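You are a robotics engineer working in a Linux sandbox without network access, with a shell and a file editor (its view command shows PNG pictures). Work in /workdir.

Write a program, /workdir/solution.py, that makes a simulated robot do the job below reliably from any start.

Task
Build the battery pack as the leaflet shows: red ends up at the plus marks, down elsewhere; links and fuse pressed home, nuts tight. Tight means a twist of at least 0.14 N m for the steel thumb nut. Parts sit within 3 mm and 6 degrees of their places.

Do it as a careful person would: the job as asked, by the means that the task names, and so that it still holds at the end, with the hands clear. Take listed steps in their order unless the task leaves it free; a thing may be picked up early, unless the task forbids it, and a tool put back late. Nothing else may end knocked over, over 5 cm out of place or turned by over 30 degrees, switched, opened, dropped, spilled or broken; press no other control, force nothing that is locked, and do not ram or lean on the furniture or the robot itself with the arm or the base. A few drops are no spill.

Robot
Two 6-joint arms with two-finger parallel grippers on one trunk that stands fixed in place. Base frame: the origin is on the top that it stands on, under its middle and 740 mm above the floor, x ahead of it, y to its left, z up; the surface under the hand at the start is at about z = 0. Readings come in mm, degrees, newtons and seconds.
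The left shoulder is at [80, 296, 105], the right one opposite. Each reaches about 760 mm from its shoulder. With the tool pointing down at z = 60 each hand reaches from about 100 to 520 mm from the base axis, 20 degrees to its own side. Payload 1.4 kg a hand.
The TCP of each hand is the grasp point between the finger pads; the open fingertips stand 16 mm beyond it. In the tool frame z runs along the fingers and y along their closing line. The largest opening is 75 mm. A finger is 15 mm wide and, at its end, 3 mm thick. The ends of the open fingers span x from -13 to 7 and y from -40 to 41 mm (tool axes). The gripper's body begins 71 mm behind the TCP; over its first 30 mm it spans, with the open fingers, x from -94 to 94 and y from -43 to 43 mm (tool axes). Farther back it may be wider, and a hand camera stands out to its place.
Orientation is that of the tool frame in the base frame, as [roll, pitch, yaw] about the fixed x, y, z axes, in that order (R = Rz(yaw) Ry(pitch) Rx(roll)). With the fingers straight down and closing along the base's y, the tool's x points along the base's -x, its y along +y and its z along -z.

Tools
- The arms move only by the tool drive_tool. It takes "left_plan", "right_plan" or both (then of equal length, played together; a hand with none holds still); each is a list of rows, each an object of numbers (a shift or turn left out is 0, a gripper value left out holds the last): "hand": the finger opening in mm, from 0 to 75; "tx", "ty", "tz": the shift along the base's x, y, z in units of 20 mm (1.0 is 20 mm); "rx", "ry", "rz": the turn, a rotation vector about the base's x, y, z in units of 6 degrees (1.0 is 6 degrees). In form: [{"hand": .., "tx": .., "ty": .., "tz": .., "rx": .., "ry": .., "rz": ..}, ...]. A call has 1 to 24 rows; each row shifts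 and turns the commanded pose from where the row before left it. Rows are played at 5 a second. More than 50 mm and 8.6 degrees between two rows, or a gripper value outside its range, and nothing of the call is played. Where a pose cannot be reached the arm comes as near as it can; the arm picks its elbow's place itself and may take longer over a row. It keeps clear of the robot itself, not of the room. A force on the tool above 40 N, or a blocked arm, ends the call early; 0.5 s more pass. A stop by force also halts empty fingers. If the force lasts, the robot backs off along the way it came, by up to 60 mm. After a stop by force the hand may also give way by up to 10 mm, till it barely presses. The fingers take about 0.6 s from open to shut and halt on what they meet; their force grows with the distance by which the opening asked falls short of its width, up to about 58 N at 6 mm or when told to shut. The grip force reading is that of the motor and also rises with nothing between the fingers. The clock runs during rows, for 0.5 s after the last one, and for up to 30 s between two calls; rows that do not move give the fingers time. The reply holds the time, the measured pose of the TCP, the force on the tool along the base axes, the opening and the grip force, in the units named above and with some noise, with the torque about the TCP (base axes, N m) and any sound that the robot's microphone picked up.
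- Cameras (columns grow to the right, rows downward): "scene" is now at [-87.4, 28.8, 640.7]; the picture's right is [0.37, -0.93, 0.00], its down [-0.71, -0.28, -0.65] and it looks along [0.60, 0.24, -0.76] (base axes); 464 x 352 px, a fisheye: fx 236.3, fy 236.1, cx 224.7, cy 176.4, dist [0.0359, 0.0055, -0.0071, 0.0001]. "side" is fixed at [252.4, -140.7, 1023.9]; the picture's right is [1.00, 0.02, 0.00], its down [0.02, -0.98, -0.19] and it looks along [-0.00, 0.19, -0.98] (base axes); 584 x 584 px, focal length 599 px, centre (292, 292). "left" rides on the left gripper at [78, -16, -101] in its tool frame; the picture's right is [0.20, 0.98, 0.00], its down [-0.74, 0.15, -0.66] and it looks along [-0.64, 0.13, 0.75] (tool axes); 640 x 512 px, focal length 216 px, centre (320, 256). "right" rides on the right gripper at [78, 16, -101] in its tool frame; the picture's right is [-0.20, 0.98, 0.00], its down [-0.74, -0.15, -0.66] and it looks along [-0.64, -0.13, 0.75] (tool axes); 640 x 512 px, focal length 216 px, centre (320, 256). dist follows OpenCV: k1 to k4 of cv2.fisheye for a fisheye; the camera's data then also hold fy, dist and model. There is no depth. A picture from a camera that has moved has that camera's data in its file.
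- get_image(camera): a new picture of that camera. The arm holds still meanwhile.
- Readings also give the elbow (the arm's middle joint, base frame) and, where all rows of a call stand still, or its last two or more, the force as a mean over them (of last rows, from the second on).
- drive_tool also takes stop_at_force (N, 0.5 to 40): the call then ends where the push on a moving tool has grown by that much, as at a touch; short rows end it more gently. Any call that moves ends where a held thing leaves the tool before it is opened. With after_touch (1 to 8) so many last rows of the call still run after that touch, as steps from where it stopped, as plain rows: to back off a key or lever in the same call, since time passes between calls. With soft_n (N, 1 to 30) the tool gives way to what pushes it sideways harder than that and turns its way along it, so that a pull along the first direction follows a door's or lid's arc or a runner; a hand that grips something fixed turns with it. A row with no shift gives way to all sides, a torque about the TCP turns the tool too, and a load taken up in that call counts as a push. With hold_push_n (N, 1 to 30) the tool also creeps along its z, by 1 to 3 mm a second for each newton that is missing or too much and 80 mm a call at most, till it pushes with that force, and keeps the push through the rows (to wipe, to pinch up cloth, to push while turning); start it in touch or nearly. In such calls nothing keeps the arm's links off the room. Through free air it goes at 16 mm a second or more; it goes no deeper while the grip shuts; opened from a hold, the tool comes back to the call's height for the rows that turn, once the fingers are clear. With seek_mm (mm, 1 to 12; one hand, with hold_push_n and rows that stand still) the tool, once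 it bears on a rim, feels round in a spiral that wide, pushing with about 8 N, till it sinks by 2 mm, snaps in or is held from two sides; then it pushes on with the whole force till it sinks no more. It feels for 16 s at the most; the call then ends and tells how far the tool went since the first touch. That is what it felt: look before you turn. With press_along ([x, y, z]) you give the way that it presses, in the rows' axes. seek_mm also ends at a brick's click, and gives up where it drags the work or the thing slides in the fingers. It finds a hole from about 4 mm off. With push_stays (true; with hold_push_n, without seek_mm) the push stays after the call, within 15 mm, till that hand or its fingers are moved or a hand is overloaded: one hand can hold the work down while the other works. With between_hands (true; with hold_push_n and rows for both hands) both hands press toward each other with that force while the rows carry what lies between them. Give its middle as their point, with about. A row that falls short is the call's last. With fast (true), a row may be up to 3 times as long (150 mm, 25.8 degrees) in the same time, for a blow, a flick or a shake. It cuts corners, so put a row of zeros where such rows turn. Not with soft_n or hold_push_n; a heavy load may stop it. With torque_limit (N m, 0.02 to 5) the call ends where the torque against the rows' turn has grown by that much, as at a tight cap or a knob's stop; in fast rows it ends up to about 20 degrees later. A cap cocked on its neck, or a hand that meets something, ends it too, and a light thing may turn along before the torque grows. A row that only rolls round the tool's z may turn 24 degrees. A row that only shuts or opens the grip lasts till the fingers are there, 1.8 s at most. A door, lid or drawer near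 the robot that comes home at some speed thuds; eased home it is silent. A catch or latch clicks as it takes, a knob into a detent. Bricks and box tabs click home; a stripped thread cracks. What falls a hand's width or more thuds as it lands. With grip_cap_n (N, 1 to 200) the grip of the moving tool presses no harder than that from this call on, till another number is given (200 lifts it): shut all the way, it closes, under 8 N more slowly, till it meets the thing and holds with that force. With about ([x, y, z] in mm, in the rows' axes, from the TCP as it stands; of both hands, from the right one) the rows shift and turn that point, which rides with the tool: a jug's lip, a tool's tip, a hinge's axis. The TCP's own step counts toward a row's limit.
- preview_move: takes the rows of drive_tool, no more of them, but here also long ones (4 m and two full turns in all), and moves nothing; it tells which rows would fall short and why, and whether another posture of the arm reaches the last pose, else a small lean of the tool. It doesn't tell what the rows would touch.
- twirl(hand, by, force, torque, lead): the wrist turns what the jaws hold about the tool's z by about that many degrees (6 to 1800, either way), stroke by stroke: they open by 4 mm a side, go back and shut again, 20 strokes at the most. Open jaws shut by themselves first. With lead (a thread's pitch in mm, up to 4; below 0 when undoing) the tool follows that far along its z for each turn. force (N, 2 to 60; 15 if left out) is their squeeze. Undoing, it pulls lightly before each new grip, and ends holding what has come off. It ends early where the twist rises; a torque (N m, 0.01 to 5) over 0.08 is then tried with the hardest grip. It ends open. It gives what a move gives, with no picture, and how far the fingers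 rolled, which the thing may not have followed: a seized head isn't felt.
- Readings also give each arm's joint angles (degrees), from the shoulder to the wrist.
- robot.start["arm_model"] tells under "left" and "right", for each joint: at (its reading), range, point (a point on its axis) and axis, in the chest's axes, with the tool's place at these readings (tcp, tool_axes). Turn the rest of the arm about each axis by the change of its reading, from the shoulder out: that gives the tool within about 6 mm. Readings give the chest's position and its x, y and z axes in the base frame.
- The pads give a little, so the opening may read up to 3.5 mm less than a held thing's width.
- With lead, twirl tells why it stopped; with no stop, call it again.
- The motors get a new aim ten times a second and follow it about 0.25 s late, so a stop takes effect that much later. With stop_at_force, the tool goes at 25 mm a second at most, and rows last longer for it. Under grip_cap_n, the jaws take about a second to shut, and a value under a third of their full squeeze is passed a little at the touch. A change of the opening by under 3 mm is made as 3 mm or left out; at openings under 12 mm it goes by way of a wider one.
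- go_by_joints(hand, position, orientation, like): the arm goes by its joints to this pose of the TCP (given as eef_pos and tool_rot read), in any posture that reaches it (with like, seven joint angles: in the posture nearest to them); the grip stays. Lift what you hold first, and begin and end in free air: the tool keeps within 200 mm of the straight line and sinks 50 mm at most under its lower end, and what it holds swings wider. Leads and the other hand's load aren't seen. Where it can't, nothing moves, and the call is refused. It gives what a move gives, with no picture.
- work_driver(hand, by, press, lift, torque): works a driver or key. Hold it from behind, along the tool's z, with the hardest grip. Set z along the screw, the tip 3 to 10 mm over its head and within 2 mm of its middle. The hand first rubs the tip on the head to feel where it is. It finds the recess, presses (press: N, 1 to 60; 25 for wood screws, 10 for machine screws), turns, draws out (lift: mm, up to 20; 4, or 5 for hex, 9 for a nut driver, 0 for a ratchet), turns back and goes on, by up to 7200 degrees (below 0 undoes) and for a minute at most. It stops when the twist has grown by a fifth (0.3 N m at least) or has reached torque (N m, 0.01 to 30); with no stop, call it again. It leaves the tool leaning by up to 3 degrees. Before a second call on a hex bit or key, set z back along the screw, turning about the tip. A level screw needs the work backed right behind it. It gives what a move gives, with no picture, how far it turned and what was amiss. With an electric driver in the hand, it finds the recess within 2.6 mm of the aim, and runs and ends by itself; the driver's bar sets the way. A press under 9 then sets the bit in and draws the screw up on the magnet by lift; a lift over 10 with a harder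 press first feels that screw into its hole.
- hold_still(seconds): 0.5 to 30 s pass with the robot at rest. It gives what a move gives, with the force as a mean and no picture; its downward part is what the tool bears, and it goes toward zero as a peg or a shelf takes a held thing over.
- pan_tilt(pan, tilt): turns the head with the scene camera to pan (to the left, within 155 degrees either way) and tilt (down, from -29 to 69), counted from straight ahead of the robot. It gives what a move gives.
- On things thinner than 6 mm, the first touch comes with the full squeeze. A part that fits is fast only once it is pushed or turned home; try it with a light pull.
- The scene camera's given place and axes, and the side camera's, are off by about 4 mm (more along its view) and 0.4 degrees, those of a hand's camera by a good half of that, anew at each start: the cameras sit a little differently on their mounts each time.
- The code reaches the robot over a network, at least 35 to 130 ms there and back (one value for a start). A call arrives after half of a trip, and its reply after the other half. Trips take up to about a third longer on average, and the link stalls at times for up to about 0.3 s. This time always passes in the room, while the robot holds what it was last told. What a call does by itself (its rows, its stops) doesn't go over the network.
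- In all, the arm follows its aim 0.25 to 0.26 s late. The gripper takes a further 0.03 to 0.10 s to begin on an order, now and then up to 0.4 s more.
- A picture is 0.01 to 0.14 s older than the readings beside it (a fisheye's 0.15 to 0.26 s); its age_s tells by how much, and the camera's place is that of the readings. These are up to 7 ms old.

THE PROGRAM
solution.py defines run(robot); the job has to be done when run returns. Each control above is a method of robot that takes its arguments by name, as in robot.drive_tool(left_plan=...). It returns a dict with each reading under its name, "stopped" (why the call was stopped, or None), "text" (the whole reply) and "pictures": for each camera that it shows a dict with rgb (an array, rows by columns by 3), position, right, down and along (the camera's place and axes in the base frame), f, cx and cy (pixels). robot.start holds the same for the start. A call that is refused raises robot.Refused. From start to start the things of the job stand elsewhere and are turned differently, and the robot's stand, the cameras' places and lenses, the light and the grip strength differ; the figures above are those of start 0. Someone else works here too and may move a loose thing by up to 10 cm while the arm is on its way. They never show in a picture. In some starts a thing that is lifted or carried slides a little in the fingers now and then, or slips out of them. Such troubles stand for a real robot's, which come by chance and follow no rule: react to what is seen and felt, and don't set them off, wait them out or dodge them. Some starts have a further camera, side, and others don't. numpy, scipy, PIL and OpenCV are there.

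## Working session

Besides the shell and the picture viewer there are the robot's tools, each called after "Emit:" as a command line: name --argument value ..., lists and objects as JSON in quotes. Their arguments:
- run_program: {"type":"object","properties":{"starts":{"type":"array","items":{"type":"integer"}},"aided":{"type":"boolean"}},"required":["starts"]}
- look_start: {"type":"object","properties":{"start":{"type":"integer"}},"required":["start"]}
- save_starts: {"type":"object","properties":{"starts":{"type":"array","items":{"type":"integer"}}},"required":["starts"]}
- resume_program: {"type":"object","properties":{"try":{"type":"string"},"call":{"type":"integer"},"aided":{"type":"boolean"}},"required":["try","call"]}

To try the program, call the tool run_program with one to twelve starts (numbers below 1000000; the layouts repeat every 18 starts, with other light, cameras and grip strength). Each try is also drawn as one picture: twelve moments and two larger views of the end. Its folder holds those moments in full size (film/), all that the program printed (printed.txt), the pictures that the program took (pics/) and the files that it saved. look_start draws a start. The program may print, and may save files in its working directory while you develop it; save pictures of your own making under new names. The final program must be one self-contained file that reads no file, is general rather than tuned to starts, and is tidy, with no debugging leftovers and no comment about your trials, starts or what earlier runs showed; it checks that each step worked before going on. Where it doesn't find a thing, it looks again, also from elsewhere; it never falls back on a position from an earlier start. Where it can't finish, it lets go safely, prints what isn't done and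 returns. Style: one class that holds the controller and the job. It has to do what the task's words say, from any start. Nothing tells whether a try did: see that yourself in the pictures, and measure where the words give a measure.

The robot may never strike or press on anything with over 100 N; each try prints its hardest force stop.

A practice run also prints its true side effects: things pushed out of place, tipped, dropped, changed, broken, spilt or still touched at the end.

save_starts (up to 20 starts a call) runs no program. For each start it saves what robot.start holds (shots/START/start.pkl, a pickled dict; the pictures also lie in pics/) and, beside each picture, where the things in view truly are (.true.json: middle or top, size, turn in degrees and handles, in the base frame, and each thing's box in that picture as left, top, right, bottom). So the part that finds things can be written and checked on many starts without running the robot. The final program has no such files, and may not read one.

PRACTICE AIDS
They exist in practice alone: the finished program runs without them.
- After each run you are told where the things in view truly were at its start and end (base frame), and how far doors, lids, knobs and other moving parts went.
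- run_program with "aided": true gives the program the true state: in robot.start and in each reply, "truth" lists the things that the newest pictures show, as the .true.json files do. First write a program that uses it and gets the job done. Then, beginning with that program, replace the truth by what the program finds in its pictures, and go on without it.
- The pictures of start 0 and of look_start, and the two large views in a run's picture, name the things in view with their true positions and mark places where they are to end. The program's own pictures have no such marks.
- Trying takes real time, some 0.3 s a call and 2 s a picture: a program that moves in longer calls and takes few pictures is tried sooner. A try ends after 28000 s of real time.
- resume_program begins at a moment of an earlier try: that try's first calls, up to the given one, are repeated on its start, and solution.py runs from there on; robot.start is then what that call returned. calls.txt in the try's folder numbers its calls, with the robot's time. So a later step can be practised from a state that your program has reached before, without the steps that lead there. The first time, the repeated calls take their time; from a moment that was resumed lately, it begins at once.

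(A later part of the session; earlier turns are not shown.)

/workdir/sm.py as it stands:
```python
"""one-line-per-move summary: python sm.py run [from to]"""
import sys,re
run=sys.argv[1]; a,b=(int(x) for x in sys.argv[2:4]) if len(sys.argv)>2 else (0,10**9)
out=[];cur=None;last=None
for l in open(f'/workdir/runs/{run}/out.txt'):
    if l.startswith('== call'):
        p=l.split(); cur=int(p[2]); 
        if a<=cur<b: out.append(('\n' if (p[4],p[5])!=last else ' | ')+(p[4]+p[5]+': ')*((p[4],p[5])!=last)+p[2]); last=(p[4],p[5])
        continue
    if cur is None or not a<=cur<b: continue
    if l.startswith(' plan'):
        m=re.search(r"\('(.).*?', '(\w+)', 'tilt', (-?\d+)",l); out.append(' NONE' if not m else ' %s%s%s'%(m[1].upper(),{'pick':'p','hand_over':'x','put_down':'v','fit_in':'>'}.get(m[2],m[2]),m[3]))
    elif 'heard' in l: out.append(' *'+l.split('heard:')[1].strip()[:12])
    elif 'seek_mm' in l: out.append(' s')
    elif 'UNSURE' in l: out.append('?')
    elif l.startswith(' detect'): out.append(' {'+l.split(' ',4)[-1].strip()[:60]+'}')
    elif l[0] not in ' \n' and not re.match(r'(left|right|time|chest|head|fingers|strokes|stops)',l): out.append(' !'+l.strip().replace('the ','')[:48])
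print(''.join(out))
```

```bash
cd /workdir && cat seg.sh && echo && python sm.py 027_start69 | tail -42 | cut -c1-190
```

```text
#!/bin/bash
# seg.sh RUN call [n moves] [egrep -v pattern]
awk -v c="$2" -v n="${3:-1}" '/^== call/{if(on)k++; if($3==c)on=1} on&&k<n' /workdir/runs/$1/out.txt | grep -Ev "${4:-^  look.* sure|^   settle}" | sed 's/-0\.0\b/0/g; s/\b0\.0\b/0/g; s/np.float64//g; s/; the commanded pose is now the measured one//; s/^ *//' | cut -c1-${W:-150}


cell4: 50 Lp10 | 62 L>10
cell3: 75 Lp10 | 89 L>10
cell2: 109 Lp20 | 124 L>20
cell1: 157 Lp20 | 173 L>20
cell4: 211 Lp-10 | 229 Lx91 | 249 R>20
cell3: 277 Rp20 | 294 Rx-64 | 316 L>10
cell2: 350 Lp-10 | 371 Lx95 | 390 R>20
cell1: 423 Lp0 | 435 Lx55 | 453 R>20
holder1: 482 Lp10 | 500 L>10
link4: 538 Rp0 | 554 Rx-53 | 569 L>10 *snap
link3: 595 Rp20 | 611 Rx51 | 632 L>10 *snap
link2: 647 Lp20 | 665 Lx-42 | 684 R>10 *snap
link1: 701 Rp15 | 712 Rx62? | 733 L>20 *snap
spacer2: 770 Lp10 | 789 L>11
spacer1: 828 Rp20 | 843 R>20
board1: 863 Lp20 | 884 L>20
nut2: 903 Rp10 | 915 R>15 !Trying anew: nut does not sit in its place. {5s} {9s}? {11s} | 1050 Rp10 | 1063 R>11 !Trying anew: nut does not go into its place. | 1103 Rv5 !Trying anew: nut did
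nut1: 1263? {9s} !Trying anew: a nut had to be looked for again. | 1310? {10s} !Trying anew: a nut had to be looked for again. | 1355 {10s} !Trying anew: a nut had to be looked for again. | 
```

```bash
cd /workdir && cat src/d_grips.py | head -75; cat devlog.py | head -120
```

```text
# ---------------------------------------------------------------- ways to hold parts and to put them down

# Each hold: the axis along which the fingers close, the middle and half size of the zone that they
# pinch, and how much it is disliked.
HOLDS = {"cell": [((0, 1, 0), (0, 0, z), (3, 9, 9.5), cost) for z, cost in ((10, 0), (32, 0.2), (53, 0))],
         "holder": [((1, 0, 0), (0, 0, 4), (30, 8, 4), 0)],
         "link": [((1, 0, 0), (0, 0, 5), (23.8, 6, 4.7), 0), ((0, 1, 0), (0, 0, 5), (6, 6.4, 4.7), 0)]
         + [((0, 0, side), (17, 0, 5), (6, 6, 5), 0.6) for side in (-1, 1)],
         "spacer": [((0, 1, 0), (0, 0, 9), (2.5, 5.5, 5), 0)],
         "board": [((1, 0, 0), (0, 0, 8), (12.6, 8, 5), 0), ((0, 1, 0), (0, 0, 8), (8, 14.6, 5), 1),
                   ((1, 0, 0), (0, FUSE_Y, 6), (4, 8, 3.6), 4), ((1, 0, 0), (6.1, 46.1, 6.3), (7.6, 4.5, 4), 5)],
         "nut": [((0, 1, 0), (0, 0, 9.5), (3, 9.5, 4.5), 0)],
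         "fuse": [((1, 0, 0), (0, 0, 6), (9.3, 2.7, 5), 0), ((0, 1, 0), (0, 0, 7.5), (6, 2.7, 3.6), 0),
                  ((1, 0, 0), (0, 0, -1), (9.3, 2.7, 5), 0.5)]
         + [((0, 0, side), (0, 0, 2), (5, 2.2, 9.2), 1) for side in (-1, 1)]}
GRIP_ANGLES = [angle for angle in range(0, 360, 5) if angle % 10 == 0 or 30 < angle % 90 < 60]
LOWEST_TIP = {"board": 4.0, "spacer": 3.5, "nut": 4.0, "link": 2.5, "fuse": 4.0}
# How a kind may be put down, and by how many degrees it may still lean when it is let go.
RELAY_RESTS = {"cell": [(SIDEWAYS, 0), (UPRIGHT, 0)], "link": [(SIDEWAYS, 20)], "fuse": [(SIDEWAYS, 0)],
               "nut": [(UPRIGHT, 20), (SIDEWAYS, 20)], "spacer": [(UPRIGHT, 20)]}
PASSED, LATCHED, FASTENED = ("cell", "link", "fuse"), ("link", "fuse"), ("link", "nut", "fuse")
PAD = np.array([(x, 0, z) for z in np.arange(-9.5, TIP) for x in np.arange(5.5, finger_back(z), -1)])
PAD_MIDDLE, FINGERTIP = np.array([0.0, 0.0, 6.0]), np.array([2.0, 0.0, TIP])
IN_PADS = np.array([1, 0, 1, 0, 1, 0])
MOST_OFF = np.array([(-7, -2, -6, -14, -5, -22), (9, 2, 1, 14, 5, 22)])
PICK_GAP, RELEASE_GAP, HOVER, DROP, RELAY_COST, PASSING_COST = 9.0, 6.0, 32.0, 2.0, 3.5, 2.0


@functools.lru_cache(maxsize=None)
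def symmetries(kind):
    turns = [spin(z=angle) for angle in range(0, 360, 15 if SHAPES[kind].round.all() else 180 + 180 * (kind == "board"))]
    return np.array(turns + [shift(z=14) @ UPSIDE_DOWN @ each for each in turns if kind == "spacer"])


def make_grip(kind, hold, usual, number, off=np.zeros(6)):
    """A grip that departs by a twist from a usual pose of the tool in the part's frame, or None if it is none.

    The hand comes at the pose "approach"; its closing pads square the part up, which gives "tool".
    """
    closing, middle, half, cost = hold
    width, area = 2 * abs(np.dot(closing, half)), np.prod(2 * np.array(half)[np.abs(closing) < 1])
    pivot = pose(middle, usual[:3, :3])
    tool = pivot @ untwist(off * IN_PADS) @ inverse(pivot) @ usual
    approach = pivot @ untwist(off * (1 - IN_PADS)) @ inverse(pivot) @ tool
    share = (np.abs(apply(tool, PAD) - middle) <= half).all(1).sum() / area
    if share < (0.18 if off.any() else 0.3):
        return None
    for frame, gap in ((tool, RELEASE_GAP), (approach, PICK_GAP - 2)):
        jaws, sizes = gripper_balls("left", round(width + gap))
        if (distance_to(SHAPES[kind], apply(frame, jaws)) < sizes).any():
            return None
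    return SimpleNamespace(tool=tool, approach=approach, width=width, cost=cost + 0.5 / share + np.hypot(off[3], off[5]) / 10,
                           hold=hold, usual=usual, number=number, off=off)


@functools.lru_cache(maxsize=None)
def grips(kind):
    """The usual ways to grip a kind, numbered."""
    form, found = SHAPES[kind], []
    balls, radii = gripper_balls("left", 0)
    tips = balls[:, 2] > -25
    for hold, angle in itertools.product(HOLDS[kind], GRIP_ANGLES):
        closing, middle = hold[:2]
        across = np.abs(closing) < 1
        for side in (1, -1) if kind == "board" else (1,):
            way = turn(np.multiply(closing, angle)) @ (-UP if across[2] else np.eye(3)[1])
            rotation = axes(way, np.cross(np.multiply(closing, side), way))
            at = middle - rotation @ PAD_MIDDLE
            for down in np.vstack([np.eye(3)[across], -np.eye(3)[across]]):
                floor = -LOWEST_TIP.get(kind, 1.3) if down[2] < 0 else (form.points @ down).max() - 1.3
                if down @ way > 0.45:
                    at = at - down * max(0, ((at + balls[tips] @ rotation.T) @ down + radii[tips]).max() - floor)
            found += filter(None, [make_grip(kind, hold, pose(at, rotation), len(found))])
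import pickle,time,sys,os,contextlib,traceback
import numpy as np
class Tap:
    """wraps robot: counts calls, logs replies"""
    def __init__(s,robot): s._r=robot; s.start=robot.start; s.Refused=robot.Refused; s.n=0; s.t=0; s.npic=0; s.real=0
    def __getattr__(s,name):
        f=getattr(s._r,name)
        def call(**k):
            t=time.time(); r=f(**k); s.n+=1; s.real+=time.time()-t; s.t=r.get('time',s.t); s.npic+=name=='get_image'; s.last=r
            for line in r.get('text','').split('\n'):
                if (name!='get_image' or 'heard' in line) and line.strip() and not line.strip().startswith(('time','left_','right_','chest','head','left joints allow','right joints allow','stops so far')): print('   [%d %s]'%(s.n,name),line[:330])
            return r
        return call
def pack(v):
    import copy
    v=copy.copy(v); v.image=v.image.astype(np.uint8); return v
def logged(fn):
    def run(robot):
        with open('out.txt','w',buffering=1) as f, contextlib.redirect_stdout(f):
            np.set_printoptions(suppress=True,precision=2,linewidth=200); tap=Tap(robot)
            try: fn(tap)
            except Exception: traceback.print_exc(file=f); print('CRASH',traceback.format_exc()[-300:],file=sys.__stdout__)
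        print('calls',tap.n,'pics',tap.npic,'sim %.0f cpu %.0f wait %.0f'%(tap.t,time.process_time(),tap.real))
    return run
```

```bash
cd /workdir && W=170 ./seg.sh 027_start69 915 1 | head -150
```

```text
== call 915 t=1056 nut 2 cpu 136
plan 0.1s ('right', 'fit_in', 'tilt', 15, '[-0.5 -72.2 117.5]', 'cost 1.8', False)
load e0.87/43 o0.91 slip [0 0 0 0 0 0] w19.2 at [1.8 -70.6 116.9] z [-0.1 -0.4] yaw 30.3 
load2 e0.84/71 o0.85 slip [-0.1 0 -0.1 0 0.7 0] w19.2 at [1.7 -70.7 117.0] z [0.5 -0.1] yaw 30.3 
load2 e0.79/65 o0.80 slip [0 0 0 0 0 0] w19.2 at [0.1 -72.1 107.6] z [0.1 0.1] yaw 29.9 
load2 e0.83/72 o0.69 slip [0 0 0 0 0 0] w19.2 at [-0.4 -72.4 102.4] z [-0.1 0.3] yaw 29.9 
[929 drive_tool] stopped in row 11 (right hand): the torque grew by the amount asked
roll ((-7.5), (-97.5)) {'torque_limit': 0.15} by -69 [-0.06, 0, 0] stopped in row 11 (right hand): the torque grew by the amount asked
drive 932 {} 28.0 0.9s went [0.1 0.1 -0.1] F [-1.9 -1.4 0.5] w28.2 g0
drive 936 {} 0 1.0s went [0.1 -0.3 -0.1] F [3.4 3.2 1.1] w19.2 g57
[938 drive_tool] stopped in row 4 (right hand): the torque grew by the amount asked
roll ((120.0), (-97.5)) {'torque_limit': 0.15} by 164 [0.06, -0.04, 0.04] stopped in row 4 (right hand): the torque grew by the amount asked
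drive 941 {} 28.0 0.9s went [-0.2 0.4 0.1] F [-0.8 -1.0 -0.6] w27.9 g0
drive 945 {} 0 0.9s went [0 -0.9 -0.2] F [-2.3 -0.9 0.5] w17.9 g57
[947 drive_tool] stopped in row 5 (right hand): the torque grew by the amount asked
roll ((120.0), (-97.5)) {'torque_limit': 0.15} by 162 [0.1, -0.06, 0.02] stopped in row 5 (right hand): the torque grew by the amount asked
drive 950 {} 28.0 1.0s went [-0.1 0.1 0] F [-1.2 -0.1 -0.4] w27.9 g0
drive 953 {} 0 1.2s went [-0.1 -0.5 0.3] F [-3.7 -3.3 -0.2] w18.1 g57
[955 drive_tool] stopped in row 5 (right hand): the torque grew by the amount asked
roll ((120.0), (-97.5)) {'torque_limit': 0.15} by 160 [0, 0.02, -0.03] stopped in row 5 (right hand): the torque grew by the amount asked
drive 958 {} 28.0 1.0s went [0 0 -0.4] F [1.6 1.3 1.8] w27.9 g0
drive 967 {} 0 0.9s went [0.1 -1.0 0.5] F [-1.9 -1.2 0.4] w17.9 g57
[969 drive_tool] stopped in row 5 (right hand): the torque grew by the amount asked
roll ((120.0), (-97.5)) {'torque_limit': 0.15} by 159 [0.26, -0.13, -0.01] stopped in row 5 (right hand): the torque grew by the amount asked
tight False
drive 972 {} 25.0 1.0s went [0 0 -0.1] F [-0.4 -0.6 -0.3] w25.0 g0
standing 1 WRONG nut e0.85/78 o0.88 FAR [-0.2 -0.1 4.8] 1.0deg 
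Trying anew: the nut does not sit in its place.
detect 3 views 5s 
detect 11 views 9s 
look 337 r UNSURE 0.98/21 [-0.2 -0.2 0.3 0.1 0.1 0] tcp [162.9 -246.0 126.9]
detect 31 views 11s 
```

```bash
cd /workdir && python sm.py 027_start69 | grep '^nut2' | fold -w 200; W=150 ./seg.sh 027_start69 1050 6 | head -130
```

```text
nut2: 903 Rp10 | 915 R>15 !Trying anew: nut does not sit in its place. {5s} {9s}? {11s} | 1050 Rp10 | 1063 R>11 !Trying anew: nut does not go into its place. | 1103 Rv5 !Trying anew: nut did not stay 
as it was put. {3s nu[-171 -122 0]0.85} | 1125 Lp10 | 1144 L>10
== call 1050 t=1325 nut 2 cpu 173
plan 0.1s ('right', 'pick', 'tilt', 10, '[88.0 -222.3 30.8]', 'cost 3.4', 'w19')
sight nut OK e0.79/81 o0.97 moved [0.1 0 0] 0.0deg 
sight nut OK e0.80/86 o0.97 moved [0 -0.1 0] 0.0deg 
sight nut OK e0.84/87 o0.94 moved [0.2 0.1 0] 0.0deg 
drive 1060 {} 0 1.5s went [1.1 -0.1 0.7] F [-1.6 -0.1 0.2] w19.2 g57
load e0.76/51 o0.90 slip [0.5 0 0.3 0 0.1 0] w19.2 at [89.3 -221.5 10.6] z [0.1 0] yaw 15.0 
load e0.82/47 o0.86 slip [0.2 0 0.2 0 0.1 0] w19.2 at [89.2 -221.6 39.7] z [0.3 0.1] yaw 14.9 
== call 1063 t=1346 nut 2 cpu 174
plan 0.1s ('right', 'fit_in', 'tilt', 11, '[0.1 -72.0 119.0]', 'cost 2.4', False)
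load e0.79/45 o0.60 slip [0 0 0 0 0 0] w19.2 at [-3.1 -72.0 116.4] z [-0.3 -0.5] yaw 0.4 
load e0.81/46 o0.57 slip [0 0 0 0 0 0] w19.2 at [-2.9 -71.9 116.2] z [-0.5 -0.8] yaw -0.7 
load e0.82/46 o0.67 slip [0 0 0 0 0 0] w19.2 at [-2.6 -71.8 116.2] z [0.4 0] yaw -0.1 
load2 e0.79/84 o0.66 slip [0 0 0.1 0 0.3 0] w19.2 at [-2.6 -71.9 116.3] z [0.7 0] yaw -0.1 
load2 e0.50/81 o0.69 slip [0 0 0 0 0 0] w19.2 at [-1.9 -71.8 113.6] z [-0.5 -0.4] yaw 0.4 
[1086 drive_tool] stopped in row 1 (right hand): the force on the tool passed its limit at 41 N (the readings are from after the stop)
load2 e0.27/76 o0.67 slip [0 0 0 0 0 0] w19.2 at [-3.0 -72.3 109.5] z [0.3 -0.2] yaw 0.3 
load e0.88/44 o0.65 FAR slip [-0.6 0 -6.9 0 -0.7 0] w19.2 at [-3.3 -72.4 116.2] z [0 0.2] yaw 0.2 
load2 e0.80/75 o0.58 slip [-0.1 0 0.2 0 0 0] w19.2 at [-3.0 -72.4 116.3] z [0.1 0.2] yaw 0.2 
load2 e0.79/76 o0.64 slip [0 0 0 0 0 0] w19.2 at [-2.7 -72.6 116.2] z [-0.7 -0.8] yaw -0.2 
Trying anew: the nut does not go into its place.
== call 1103 t=1382 nut 2 cpu 179
plan 2.4s ('right', 'put_down', 'tilt', 5, '[-170.0 -120.0 18.0]', 'cost inf', False)
load e0.72/46 o0.19 slip [0 0 0 0 0 0] w19.2 at [-166.3 -124.7 26.3] z [1.0 5.3] yaw 59.2 
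load2 e0.74/56 o0.16 slip [0.2 0 -0.3 0 0 0] w19.2 at [-166.4 -124.9 26.6] z [1.0 5.4] yaw 59.2 
load2 e0.79/54 o0.15 slip [0 0 0 0 0 0] w19.2 at [-171.6 -121.7 5.5] z [2.7 4.3] yaw 60.1 
drive 1117 {} 28.0 0.9s went [0.1 0.3 -0.1] F [-0.9 -3.1 -0.3] w28.3 g0
Trying anew: the nut did not stay as it was put.
detect 3 views 3s nu[-171 -122 0]0.85
== call 1125 t=1419 nut 2 cpu 187
plan 0.2s ('left', 'pick', 'tilt', 10, '[-172.0 -120.7 20.9]', 'cost 2.9', 'w19')
sight nut OK e0.83/83 o0.76 moved [-0.1 0.3 0] 0.0deg 
sight nut OK e0.85/88 o0.72 moved [0 0 0] 0.0deg 
sight nut OK e0.82/90 o0.67 moved [-0.2 0 0] 0.0deg 
drive 1141 {} 0 0.9s went [0 0 0.1] F [-0.8 0.6 0.8] w18.9 g57
load e0.90/52 o0.49 slip [-0.1 0 -0.1 0 0.1 0] w18.9 at [-171.5 -121.4 0.2] z [0 -0.1] yaw -59.9 
load e0.87/50 o0.46 slip [0 0 0 0 0.1 0] w18.9 at [-171.6 -120.2 30.9] z [0.1 -0.3] yaw -60.0 
== call 1144 t=1448 nut 2 cpu 188
plan 0.1s ('left', 'fit_in', 'tilt', 10, '[-0.5 72.9 117.7]', 'cost 2.0', False)
load e0.93/49 o0.39 slip [0 0 0 0 0 0] w18.9 at [-1.7 69.8 115.4] z [-0.1 0.7] yaw -60.4 
load e0.89/44 o0.41 slip [0 0 0 0 0 0] w18.9 at [0.5 72.3 106.4] z [0 -0.1] yaw -60.0 
load e0.86/44 o0.40 slip [0 0 0 0 0 0] w18.9 at [0.2 72.5 106.2] z [0.1 -0.1] yaw -60.0 
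load e0.95/45 o0.39 slip [0 0 0 0 0 0] w18.9 at [0.3 72.3 107.6] z [-0.3 0.2] yaw -59.9 
load e0.89/39 o0.35 FAR slip [-1.2 0 0 0 -1.5 0] w18.2 at [0.6 71.0 102.1] z [-1.0 1.3] yaw -60.0 
roll ((-7.5), (-90.0)) {'torque_limit': 0.15} by -90 [0.01, 0.27, 0.01] None
drive 1162 {} 28.0 1.8s went [0.2 0.1 0.4] F [-0.7 -0.5 0.3] w28.1 g0
drive 1168 {} 0 0.9s went [-0.2 -0.2 0.1] F [-2.5 1.1 -0.3] w17.9 g57
roll ((127.5), (-90.0)) {'torque_limit': 0.15} by 136 [0.02, 0.15, 0.05] None
drive 1171 {} 28.0 0.9s went [-0.7 0.1 -0.5] F [3.7 -2.2 0.3] w27.9 g0
drive 1176 {} 0 0.9s went [0.4 -0.6 0.1] F [0.1 0.1 0.2] w17.9 g57
roll ((127.5), (-90.0)) {'torque_limit': 0.15} by 136 [-0.07, 0.02, 0.07] None
drive 1179 {} 28.0 0.7s went [0.3 0.6 -0.6] F [1.3 -1.5 1.2] w27.9 g0
drive 1185 {} 0 1.0s went [0 0.6 0] F [2.5 -2.8 3.3] w17.9 g58
roll ((127.5), (-90.0)) {'torque_limit': 0.15} by 136 [0.03, -0.18, 0.1] None
drive 1188 {} 28.0 0.9s went [-0.3 -0.5 -0.1] F [-2.3 2.0 -2.1] w27.9 g0
drive 1193 {} 0 1.0s went [-0.1 0.1 0] F [2.2 -1.5 2.2] w18.1 g57
roll ((127.5), (-90.0)) {'torque_limit': 0.15} by 135 [0.07, 0.04, 0.08] None
drive 1196 {} 28.0 1.0s went [-1.1 -0.8 -0.4] F [0.3 0.8 0.9] w27.9 g0
drive 1204 {} 0 0.9s went [0.8 -0.1 0.3] F [0.2 -1.5 0.2] w17.9 g57
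roll ((127.5), (-90.0)) {'torque_limit': 0.15} by 135 [-0.15, 0.15, 0.06] None
drive 1207 {} 28.0 1.0s went [-0.9 -0.1 0.3] F [-3.2 1.7 -2.7] w27.9 g0
drive 1214 {} 0 1.0s went [0.2 -0.7 0.6] F [-2.9 2.4 0.4] w18.1 g57
roll ((127.5), (-90.0)) {'torque_limit': 0.15} by 136 [-0.24, -0.12, 0.04] None
drive 1217 {} 28.0 1.0s went [-0.2 -0.1 -0.1] F [2.2 -1.9 0.4] w28.1 g0
drive 1226 {} 0 0.9s went [-0.6 0.2 -0.7] F [3.6 -4.1 4.3] w18.2 g57
roll ((127.5), (-90.0)) {'torque_limit': 0.15} by 136 [0.08, -0.22, 0.01] None
drive 1229 {} 28.0 1.3s went [-0.5 0.3 -0.3] F [-0.8 0.4 -1.1] w28.1 g0
drive 1234 {} 0 1.3s went [0.6 1.0 0.1] F [1.7 -0.5 -0.5] w18.2 g57
roll ((127.5), (-90.0)) {'torque_limit': 0.15} by 136 [-0.05, -0.2, 0.07] None
drive 1237 {} 28.0 1.3s went [0.4 0.4 0] F [0 0.2 0.6] w28.1 g0
drive 1243 {} 0 1.0s went [1.1 -0.2 -0.1] F [-0.5 -0.2 -0.8] w18.2 g58
roll ((127.5), (-90.0)) {'torque_limit': 0.15} by 136 [-0.18, -0.21, -0.02] None
drive 1246 {} 28.0 1.4s went [0.3 0.6 -0.8] F [0.6 -0.4 0.3] w28.2 g0
drive 1252 {} 0 1.0s went [0.3 -0.8 0.6] F [-2.7 1.8 -0.7] w18.1 g56
[1253 drive_tool] stopped in row 9 (left hand): the torque grew by the amount asked
roll ((127.5), (-90.0)) {'torque_limit': 0.15} by -57 [-0.14, 0, -0.13] stopped in row 9 (left hand): the torque grew by the amount asked
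drive 1254 {} 28.0 1.0s went [0 -0.4 0.2] F [0.2 0.7 0.1] w27.9 g0
drive 1259 {} 0 0.9s went [0.1 -0.2 0.1] F [0.1 -0.2 -1.0] w18.9 g57
[1260 drive_tool] stopped in row 14 (left hand): the torque grew by the amount asked
roll ((127.5), (90.0)) {'torque_limit': 0.25} by -23 [0.01, 0.01, -0.03] stopped in row 14 (left hand): the torque grew by the amount asked
tight True
drive 1261 {} 25.0 0.9s went [0 0 0] F [1.5 0.3 -0.2] w25.0 g0
standing 1 right nut e0.57/82 o0.76 [0.2 -0.1 0] 0.2deg 
== call 1263 t=1670 nut 1 cpu 192
look 402 l UNSURE 0.95/25 [-0.2 -0.7 -0.2 0 0 0] tcp [-144.9 356.4 106.2]
detect 20 views 9s 
Trying anew: a nut had to be looked for again.
```

```bash
cd /workdir; grep -n "FITS\b\|SNUG\|TIGHT\|PITCH" src/*.py | head -20
```

```text
src/b2_things.py:58:FITS = {kind: SimpleNamespace(rise=rise, entry=entry, bite=bite, pushes=pushes, lean=lean)
src/b2_things.py:63:PITCH, SNUG, TIGHT = 0.8, 0.15, 0.25
src/e3_plan.py:63:        fitting = FITS[part.kind]
src/e4_handle.py:277:        hand, part, fitting = move.hand, move.part, FITS[move.part.kind]
src/e4_handle.py:333:            stopped = self.roll(hand, frame, tool, stroke, 4 if snug else 16, torque_limit=TIGHT if snug else SNUG)
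src/e4_handle.py:334:            height -= (start - rolled()) * PITCH / 360
src/e4_handle.py:340:                height += (rolled() - start) * PITCH / 360
```

```bash
cd /workdir && python sm.py 027_start78 | tail -12 | cut -c1-420; python sm.py 027_start71 | tail -9 | cut -c1-420;  python sm.py 027_start74 | tail -3 | cut -c1-620
```

```text
cell2: 335 Lp-10 | 355 Lx81 | 370 R>20
cell1: 398 Rp30??? | 416 Rx-46 | 434 L>34
holder1: 490 Rp10 | 508 R>10
link4: 536 Rp0 | 547 Rx-42 | 562 L>20 *snap
link3: 603 Rp10 !Trying anew: link is not where it was. {2s li[-105 -111 16]0.82} | 613 Lp-10 | 632 Lx-50 | 650 R>10 s *snap
link2: 688 Rp-20 | 702 Rv-20 | 712 Lp0 | 728 Lx-59 | 749 R>10 s *snap
link1: 805 Rp20 | 820 Rv19 | 834 Lp10 | 847 Lx-58 | 874 R>10 s *snap
spacer2: 913 Rp10 | 927 R>10
spacer1: 948 Rp21 | 964 R>21
board1: 1006 Rp14??? | 1029 R>30
nut2: 1066 Rp10 | 1080 R>10
nut1: 1179 Lp20 | 1193 Lv20 | 1201 Lp10 | 1212 L>9 s s !Trying anew: nut does not go into its place. | 1306 Lv5 !Trying anew: no clear way for right hand. | 1306 Lv5 !Trying anew: nut is not in left hand. {3s} {9s}??? {11s} | 1383 {9s} !Trying anew: a nut had to be looked for again. | 1431?? {10s} !Trying anew: a nut had to be looked for again. | 1475??? {9s} !Trying anew: a nut had to be looked for again. | 1521?? {
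cell2: 377 Lp-10 | 395 Lx87 | 416 R>35
cell1: 447 Lp-10 | 468 Lx87 | 490 R>35 s
holder1: 532 Lp10 | 546 L>10
link4: 574 Rp0 | 587 Rx-47 | 606 L>10 *snap
link3: 626 Rp0 | 644 Rx96 | 662 L>20 *snap
link2: 686 Rp10 | 705 Rx44 | 732 L>20 *snap
link1: 763 Rp45 | 779 Rx73 | 801 L>20 *snap
spacer2: 825 Lp10 | 844 L>10
spacer1: 876 NONE !Trying anew: no way to handle spacer. {0s} {4s sp[-47 -81 21]0.75t} | 901 Lp41 !Trying anew: way to spacer is blocked. | 909 Lp-26 !Trying anew: way to spacer is blocked. | 922 Rp36 !Trying anew: right hand missed spacer. {4s} {8s sp[99 64 10]0.79} | 966 Lp20 | 977 L>20 s !Trying anew: spacer does not go into its place. | 1071 Lv5 !Trying anew: spacer did not stay as it was put. {0s sp[-152 62 0]0.
link1: 762 Rp-14 | 782 Rx44 | 805 L>-10 *snap s
spacer2: 836 Rp40 | 855 R>40
spacer1: 879 Lp59 !Trying anew: way to spacer is blocked. | 886 Lp56 !Trying anew: way to spacer is blocked. | 890 Lp60 !Trying anew: way to spacer is blocked. | 894 Lp56 !Trying anew: way to spacer is blocked. | 901 Lp60 !Trying anew: way to spacer is blocked. | 905 Lp51 !Trying anew: way to spacer is blocked. | 909 Lp58 !Trying anew: way to spacer is blocked. | 913 Lp59 !Trying anew: way to spacer is blocked. | 918 Lp60 !Trying anew: way to spacer is blocked. | 923 Lp58 !Trying anew: way to spacer is blocked. | 929 Lp54 !Trying anew: way to spacer is blocked. | 938 Lp58 !Trying anew: way to spacer is blocked. |
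```

```bash
cd /workdir && W=150 ./seg.sh 027_start78 1080 1 '^  look.* sure|^   settle|drive' | head -40; echo ....;  W=150 ./seg.sh 027_start78 1212 3 | head -90
```

```text
== call 1080 t=1371 nut 2 cpu 165
plan 0.1s ('right', 'fit_in', 'tilt', 10, '[-1.3 -72.3 118.2]', 'cost 2.0', False)
load e0.91/44 o0.93 slip [0 0 0 0 0 0] w19.3 at [-1.6 -74.5 115.7] z [0.3 0.6] yaw 14.4 
load e0.92/44 o0.91 slip [0 0 0 0 0 0] w19.3 at [0 -72.0 105.7] z [0 0] yaw 15.1 
load e0.83/48 o0.85 slip [-0.1 0 0 0 0 0] w19.1 at [-0.1 -72.1 102.1] z [-0.1 0] yaw 15.1 
roll ((-7.5), (-97.5)) {'torque_limit': 0.15} by -97 [-0.04, -0.07, 0.08] None
roll ((120.0), (-97.5)) {'torque_limit': 0.15} by 136 [-0.02, -0.04, 0.06] None
roll ((120.0), (-97.5)) {'torque_limit': 0.15} by 136 [0.05, 0.01, 0.07] None
roll ((120.0), (-97.5)) {'torque_limit': 0.15} by 136 [0, -0.08, 0.04] None
roll ((120.0), (-97.5)) {'torque_limit': 0.15} by 135 [0.09, -0.1, 0.04] None
roll ((120.0), (-97.5)) {'torque_limit': 0.15} by 135 [-0.03, -0.08, 0.03] None
roll ((120.0), (-97.5)) {'torque_limit': 0.15} by 136 [-0.01, -0.15, 0.07] None
roll ((120.0), (-97.5)) {'torque_limit': 0.15} by 136 [0.1, -0.1, 0.05] None
roll ((120.0), (-97.5)) {'torque_limit': 0.15} by 136 [-0.04, -0.08, 0.04] None
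roll ((120.0), (-97.5)) {'torque_limit': 0.15} by 135 [-0.09, -0.07, 0.06] None
roll ((120.0), (-97.5)) {'torque_limit': 0.15} by -32 [-0.02, -0.1, -0.03] stopped in row 5 (right hand): the torque grew by the amount asked
roll ((120.0), (82.5)) {'torque_limit': 0.25} by -12 [-0.01, -0.08, -0.01] stopped in row 9 (right hand): the torque grew by the amount asked
tight True
standing 1 right nut e0.70/83 o0.91 FAR [-0.3 -0.2 0.6] 1.8deg 
....
== call 1212 t=1614 nut 1 cpu 173
plan 0.1s ('left', 'fit_in', 'tilt', 9, '[-0.6 73.1 117.1]', 'cost 1.7', False)
load e0.55/43 o0.67 slip [0 0 0 0 0 0] w18.0 at [-2.3 71.4 116.9] z [-0.2 0.7] yaw -60.2 
load2 e0.51/65 o0.60 slip [0.1 0 -0.3 0 -0.2 0] w18.0 at [-2.4 71.5 117.1] z [-0.3 0.8] yaw -60.2 
load2 e0.45/60 o0.35 FAR slip [-0.5 0 -0.1 0 -0.4 0] w18.0 at [-2.9 75.0 110.4] z [-0.7 0.6] yaw -59.7 
load e0.41/40 o0.21 BAD slip [0 0 0 0 0 0] w18.0 at [0.5 72.2 113.1] z [-0.5 0.2] yaw -60.1 
load2 e0.50/60 o0.35 slip [-0.1 0 -0.2 0 -0.3 0] w18.0 at [0.6 72.1 113.3] z [-0.7 0.5] yaw -60.1 
load2 e0.62/56 o0.55 FAR slip [3.9 0 1.0 0 -1.1 0] w18.0 at [-1.0 75.0 107.4] z [-1.0 1.4] yaw -60.2 
load2 e0.66/59 o0.46 slip [0 0 0 0 0 0] w18.0 at [-1.2 75.1 107.4] z [0.2 -0.6] yaw -59.8 
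load2 e0.60/60 o0.46 slip [0 0 0 0 0 0] w18.0 at [-1.2 75.1 107.2] z [0.2 -0.6] yaw -60.1 
load2 e0.62/58 o0.46 slip [0 0 0 0 0 0] w18.0 at [-1.0 75.0 107.1] z [0.4 -0.8] yaw -60.0 
load2 e0.61/60 o0.47 slip [0 0 0 0 0 0] w18.0 at [-0.9 74.8 106.8] z [-0.3 0] yaw -59.9 
[1272 drive_tool] the left tool went since the first touch: [0.9, 1.3, -0.8]
drive 1272 {'hold_push_n': 5, 'seek_mm': 3.5} None 17.5s went [2.8 5.2 0.6] F [-2.8 -2.4 6.2] w18.0 g51
load2 e0.56/53 o0.76 slip [0 0 0 0 0 0] w18.0 at [0.5 73.7 105.9] z [-1.7 7.1] yaw -60.2 
load e0.60/49 o0.91 slip [0 0 0 0 0 0] w18.0 at [5.4 72.5 115.6] z [-1.3 0.6] yaw -60.1 
load2 e0.41/73 o0.66 slip [-0.4 0 0 0 0.1 0] w18.0 at [5.5 72.2 115.6] z [-1.3 0.5] yaw -60.1 
load2 e0.75/72 o0.44 FAR slip [-0.4 0 3.2 0 -2.1 0] w18.0 at [-0.1 72.8 103.7] z [-1.2 1.5] yaw -59.9 
load2 e0.73/65 o0.42 slip [0 0 0 0 0 0] w18.0 at [0 72.0 106.6] z [-0.2 -0.1] yaw -60.2 
load2 e0.77/70 o0.43 slip [0 0 0 0 0 0] w18.0 at [0 72.9 103.8] z [-0.4 -0.1] yaw -60.2 
[1303 drive_tool] the left tool went since the first touch: [1.2, -0.2, 0.2]
drive 1303 {'hold_push_n': 5, 'seek_mm': 5} None 17.4s went [2.9 0.3 -0.8] F [-6.2 4.8 5.5] w18.0 g51
load2 e0.77/68 o0.43 slip [0 0 0 0 0 0] w18.0 at [-0.3 72.9 104.0] z [2.8 -0.5] yaw -59.7 
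Trying anew: the nut does not go into its place.
== call 1306 t=1751 nut 1 cpu 186
plan 2.7s ('left', 'put_down', 'tilt', 5, '[-169.7 147.5 25.5]', 'cost inf', False)
Trying anew: no clear way for the right hand.
== call 1306 t=1751 nut 1 cpu 195
plan 2.6s ('left', 'put_down', 'tilt', 5, '[-190.8 147.3 25.5]', 'cost inf', False)
[1310 drive_tool] stopped in row 7 (left hand): the held thing left the tool
Trying anew: the nut is not in the left hand.
detect 3 views 3s 
detect 11 views 9s 
look 442 r UNSURE 0.45/318 [0.1 0.3 0.2 -0.1 0.1 0] tcp [137.0 -311.3 128.1]
look 444 r UNSURE 0.39/291 [0.6 0.4 0.5 0 0.2 0] tcp [105.3 23.6 105.9]
look 451 r UNSURE 0.00/0 [0.3 0.5 0.4 -0.2 0.1 0] tcp [-249.2 -385.4 116.0]
detect 31 views 11s 
```

```bash
cd /workdir && cat devjob.py | head -130; cat lk2.py | head -50
```

```text
"""dev instrumentation: logging, checkpoints (ck/N.pkl), view metadata (looks.pkl)"""
from devlog import *
import copy,json
def instrument(G,b,tap):
    np_=np; B=G['PackBuilder']; twist,inverse,apart=G['twist'],G['inverse'],G['apart']
    os.makedirs('ck',exist_ok=True); looks=open('looks.pkl','ab')
    f1=lambda a: '['+' '.join('%.1f'%x for x in np.ravel(a))+']'
    tilt=lambda T: int(round(np.degrees(np.arccos(np.clip(-T[2,2],-1,1)))*np.sign(-T[2,0]+1e-3)))
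    def wrap(name,fn):
        orig=getattr(B,name); setattr(B,name,lambda self,*a,**k: fn(orig,self,*a,**k))
    st=dict(depth=0)
    def advance(o,self,*a):
        state={k:v for k,v in vars(self).items() if k not in('robot','relays','reply')}
        pickle.dump(state,open('ck/%d.pkl'%tap.n,'wb')); print('== call',tap.n,'t=%.0f'%tap.t,a[0],len(a[1]),'cpu %.0f'%time.process_time())
        return o(self,*a)
    def plan(o,self,parts,goals,*a,**k):
        t=time.process_time(); m=o(self,parts,goals,*a,**k)
        print(' plan %.1fs'%(time.process_time()-t),None if m is None else (m.hand,m.act.__name__,'tilt',tilt(m.tool),f1(m.tool[:3,3]),'cost %.1f'%m.cost,hasattr(m,'grip') and 'w%.0f'%m.grip.width+' awkward'*bool(np.any(getattr(m.grip,'off',0))))); return m
    def look(o,self,hand):
        before=self.tool(hand); v=o(self,hand); v.pic=tap.npic
        m=copy.copy(v); m.image=None; m.n=tap.n; ids={id(f):k for k,f in G['SHAPES'].items()}
        m.own=[]; part=self.arms[hand].part; m.held=part and (part.kind,part.in_hand); m.parts=[(p.kind,p.frame) for p in self.parts if p.hand is None]; m.other=(self.tool(G['OTHER'][hand]),self.arms[G['OTHER'][hand]].width)
        pickle.dump(m,looks); looks.flush()
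        if self.surveyed: print('  look',tap.npic,hand[0],'sure' if v.sure else 'UNSURE','%.2f/%d'%st['reg'],f1(twist(inverse(before)@v.tool)),'tcp',f1(v.tool[:3,3]))
        return v
    reg=G['register']
    def register(*a):
        f=reg(*a); st['reg']=(f.score,f.count); return f
    G['register']=register
    al=G['align']
    def align(*a):
        f=al(*a); st['al']=f; return f
    G['align']=align
    ov=G['overlap']
    def overlap(*a):
        f=ov(*a); st['ov']=f; return f
    G['overlap']=overlap
    rf=G['refit']
    def refit(*a):
        f=rf(*a); st['al']=f; st['ov']=2*f.merit-f.score; return f
    G['refit']=refit
    NAMES=dict(cell='lithium',holder='holder',link='link',spacer='spacer',board='board',nut='nut',fuse='fuse')
    from util import origin
    org=np.array(origin(int(os.getcwd().split('start')[-1])%18))
    def err(part,frame):
        T=[t for t in (tap.last.get('truth') or []) if NAMES[part.kind] in t['name'] and 'centre' in t]
        if not T: return ''
        d=G['apply'](frame,G['middle_of'](part.form))-(np.array([t['centre'] for t in T])-org); k=np.linalg.norm(d,axis=1).argmin()
        return 'ERR '+f1(d[k]) if np.linalg.norm(d[k])<25 else ''
    tag=lambda f: 'e%.2f/%d o%.2f%s%s'%(f.score,f.count,st['ov'],' FAR'*bool(f.far),' BAD'*(not f.good))
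    def standing(o,self,part,frame,views):
        f=o(self,part,frame,views); print('   standing',len(views),'right'*bool(f.right)+'WRONG'*bool(f.wrong),part.kind,tag(f),f1(f.frame[:3,3]-frame[:3,3]),'%.1fdeg'%apart(frame,f.frame)[1],err(part,frame)); return f
    def sight(o,self,part,view,*a,**k):
        old=part.frame; r=o(self,part,view,*a,**k); f=st['al']
        print('   sight',part.kind,'OK' if r is not None else 'NO',tag(f),'moved',f1(f.frame[:3,3]-old[:3,3]),'%.1fdeg'%apart(old,f.frame)[1],err(part,part.frame)); return r
    def follow_load(o,self,hand,views,*a,**k):
        part=self.arms[hand].part; old=part.in_hand; r=o(self,hand,views,*a,**k); f=st['al']; P=G['pose'](G['PAD_MIDDLE']); W=self.tool(hand)@part.in_hand
        print('   load'+'2'*(len(views)>1),tag(f),'slip',f1(twist(inverse(P)@part.in_hand@inverse(old)@P)),'w%.1f'%self.arms[hand].width,'at',f1(W[:3,3]),'z',f1(W[:2,2]*57.3),'yaw %.1f'%np.degrees(np.arctan2(W[1,0],W[0,0])),err(part,W)); return r
    def tighten(o,self,hand,frame):
        r=o(self,hand,frame); print('   tight',r)
        if str(int(os.getcwd().split('start')[-1])) in json.load(open('/workdir/mix.json')).get('ramp',[]):
            for k in range(14):
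                self.note(tap.drive_tool(**{hand+'_plan':[{'rz':-.4},{},{}]})); print('   ramp',k,self.reply[hand+'_torque'],self.reply[hand+'_ft_force'],self.reply[hand+'_tool_rot'][2])
        return r
    def roll(o,self,hand,frame,tool,rolls,*a,**k):
        R=self.tool(hand); r=o(self,hand,frame,tool,rolls,*a,**k)
        if k: print('   roll',len(rolls) and (rolls[0],rolls[-1]),k,'by %.0f'%G['angles'](self.tool(hand)[:3,:3]@R[:3,:3].T)[2],self.reply[hand+'_torque'],r)
        return r
    def settle(o,self,hand,tool,*a,**k):
        n=tap.n; e0=self.tool(hand)[:3,3]-tool[:3,3]; r=o(self,hand,tool,*a,**k)
        if tap.n>n: print('   settle',tap.n-n,f1(e0),'->',f1(self.tool(hand)[:3,3]-tool[:3,3]),'%.1fdeg'%apart(self.tool(hand),tool)[1])
        return r
    def drive(o,self,hand,rows,**k):
        t=tap.t; p=self.tool(hand)[:3,3]; r=o(self,hand,rows,**k)
        if k and 'torque_limit' not in k or (len(rows)<3 and 'hand' in rows[0]): print('   drive',tap.n,{a:b for a,b in k.items() if a!='press_along'},rows[0].get('hand'),'%.1fs'%(tap.t-t),'went',f1(self.tool(hand)[:3,3]-p),'F',f1(self.reply[hand+'_ft_force']),'w%.1f'%self.arms[hand].width,'g%.0f'%self.reply[hand+'_finger_force'])
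        return r
    def detect(o,self,views,kinds):
        n=len(self.parts); t=time.process_time(); o(self,views,kinds)
        print(' detect %d views %.0fs'%(len(views),time.process_time()-t),' '.join('%s%s%.2f%s'%(p.kind[:2],f1(p.frame[:3,3].round()).replace('.0',''),p.score,'' if p.flat else 't') for p in self.parts[n:]))
    for n,f in list(locals().items()):
        if n in('advance','plan','look','sight','follow_load','settle','drive','detect','standing','tighten','roll'): wrap(n,f)
def job(G,robot,tweak=None):
    b=G['PackBuilder'].__new__(G['PackBuilder'])
    if robot.start['time']>1:
        path=open('/workdir/resume.txt').read().strip(); vars(b).update(pickle.load(open(path,'rb'))); b.robot=robot; b.relays={}; b.note(robot.start)
        robot.n=int(os.path.basename(path)[:-4]); robot.t=robot.start['time']
        for p in b.parts: p.form=G['SHAPES'][p.kind]
        instrument(G,b,robot)
    else:
        b.__init__(robot); instrument(G,b,robot); b.prepare()
    if tweak: tweak(b)
    b.assemble()
"""python lk2.py run:pic:x,y,z ... crop about a world point, raw (no overlay unless O=1) -> v/tmp.png"""
from lk import *
ims=[]
for a in sys.argv[1:]:
    r,k,*p=a.split(':'); v=get(r,int(k)); C=int(os.environ.get('C',30)); Z=int(os.environ.get('Z',6))
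    pt=np.array([float(x) for x in p[0].split(',')]) if p else apply(v.tool,(0,0,14))
    x,y=(int(np.clip(c-C,0,m-2*C)) for c,m in zip(pixels(v,pt),(640,512)))
    im=draw(v,None,Z) if os.environ.get('O') else up(show(v,.8),Z)
    im=np.ascontiguousarray(im[y*Z:(y+2*C)*Z,x*Z:(x+2*C)*Z]); cv2.putText(im,r[-2:]+':'+k,(3,14),0,.5,(255,255,0),1); ims.append(im)
save('tmp',mosaic(ims,min(len(ims),int(os.environ.get('COLS',4)))))
```

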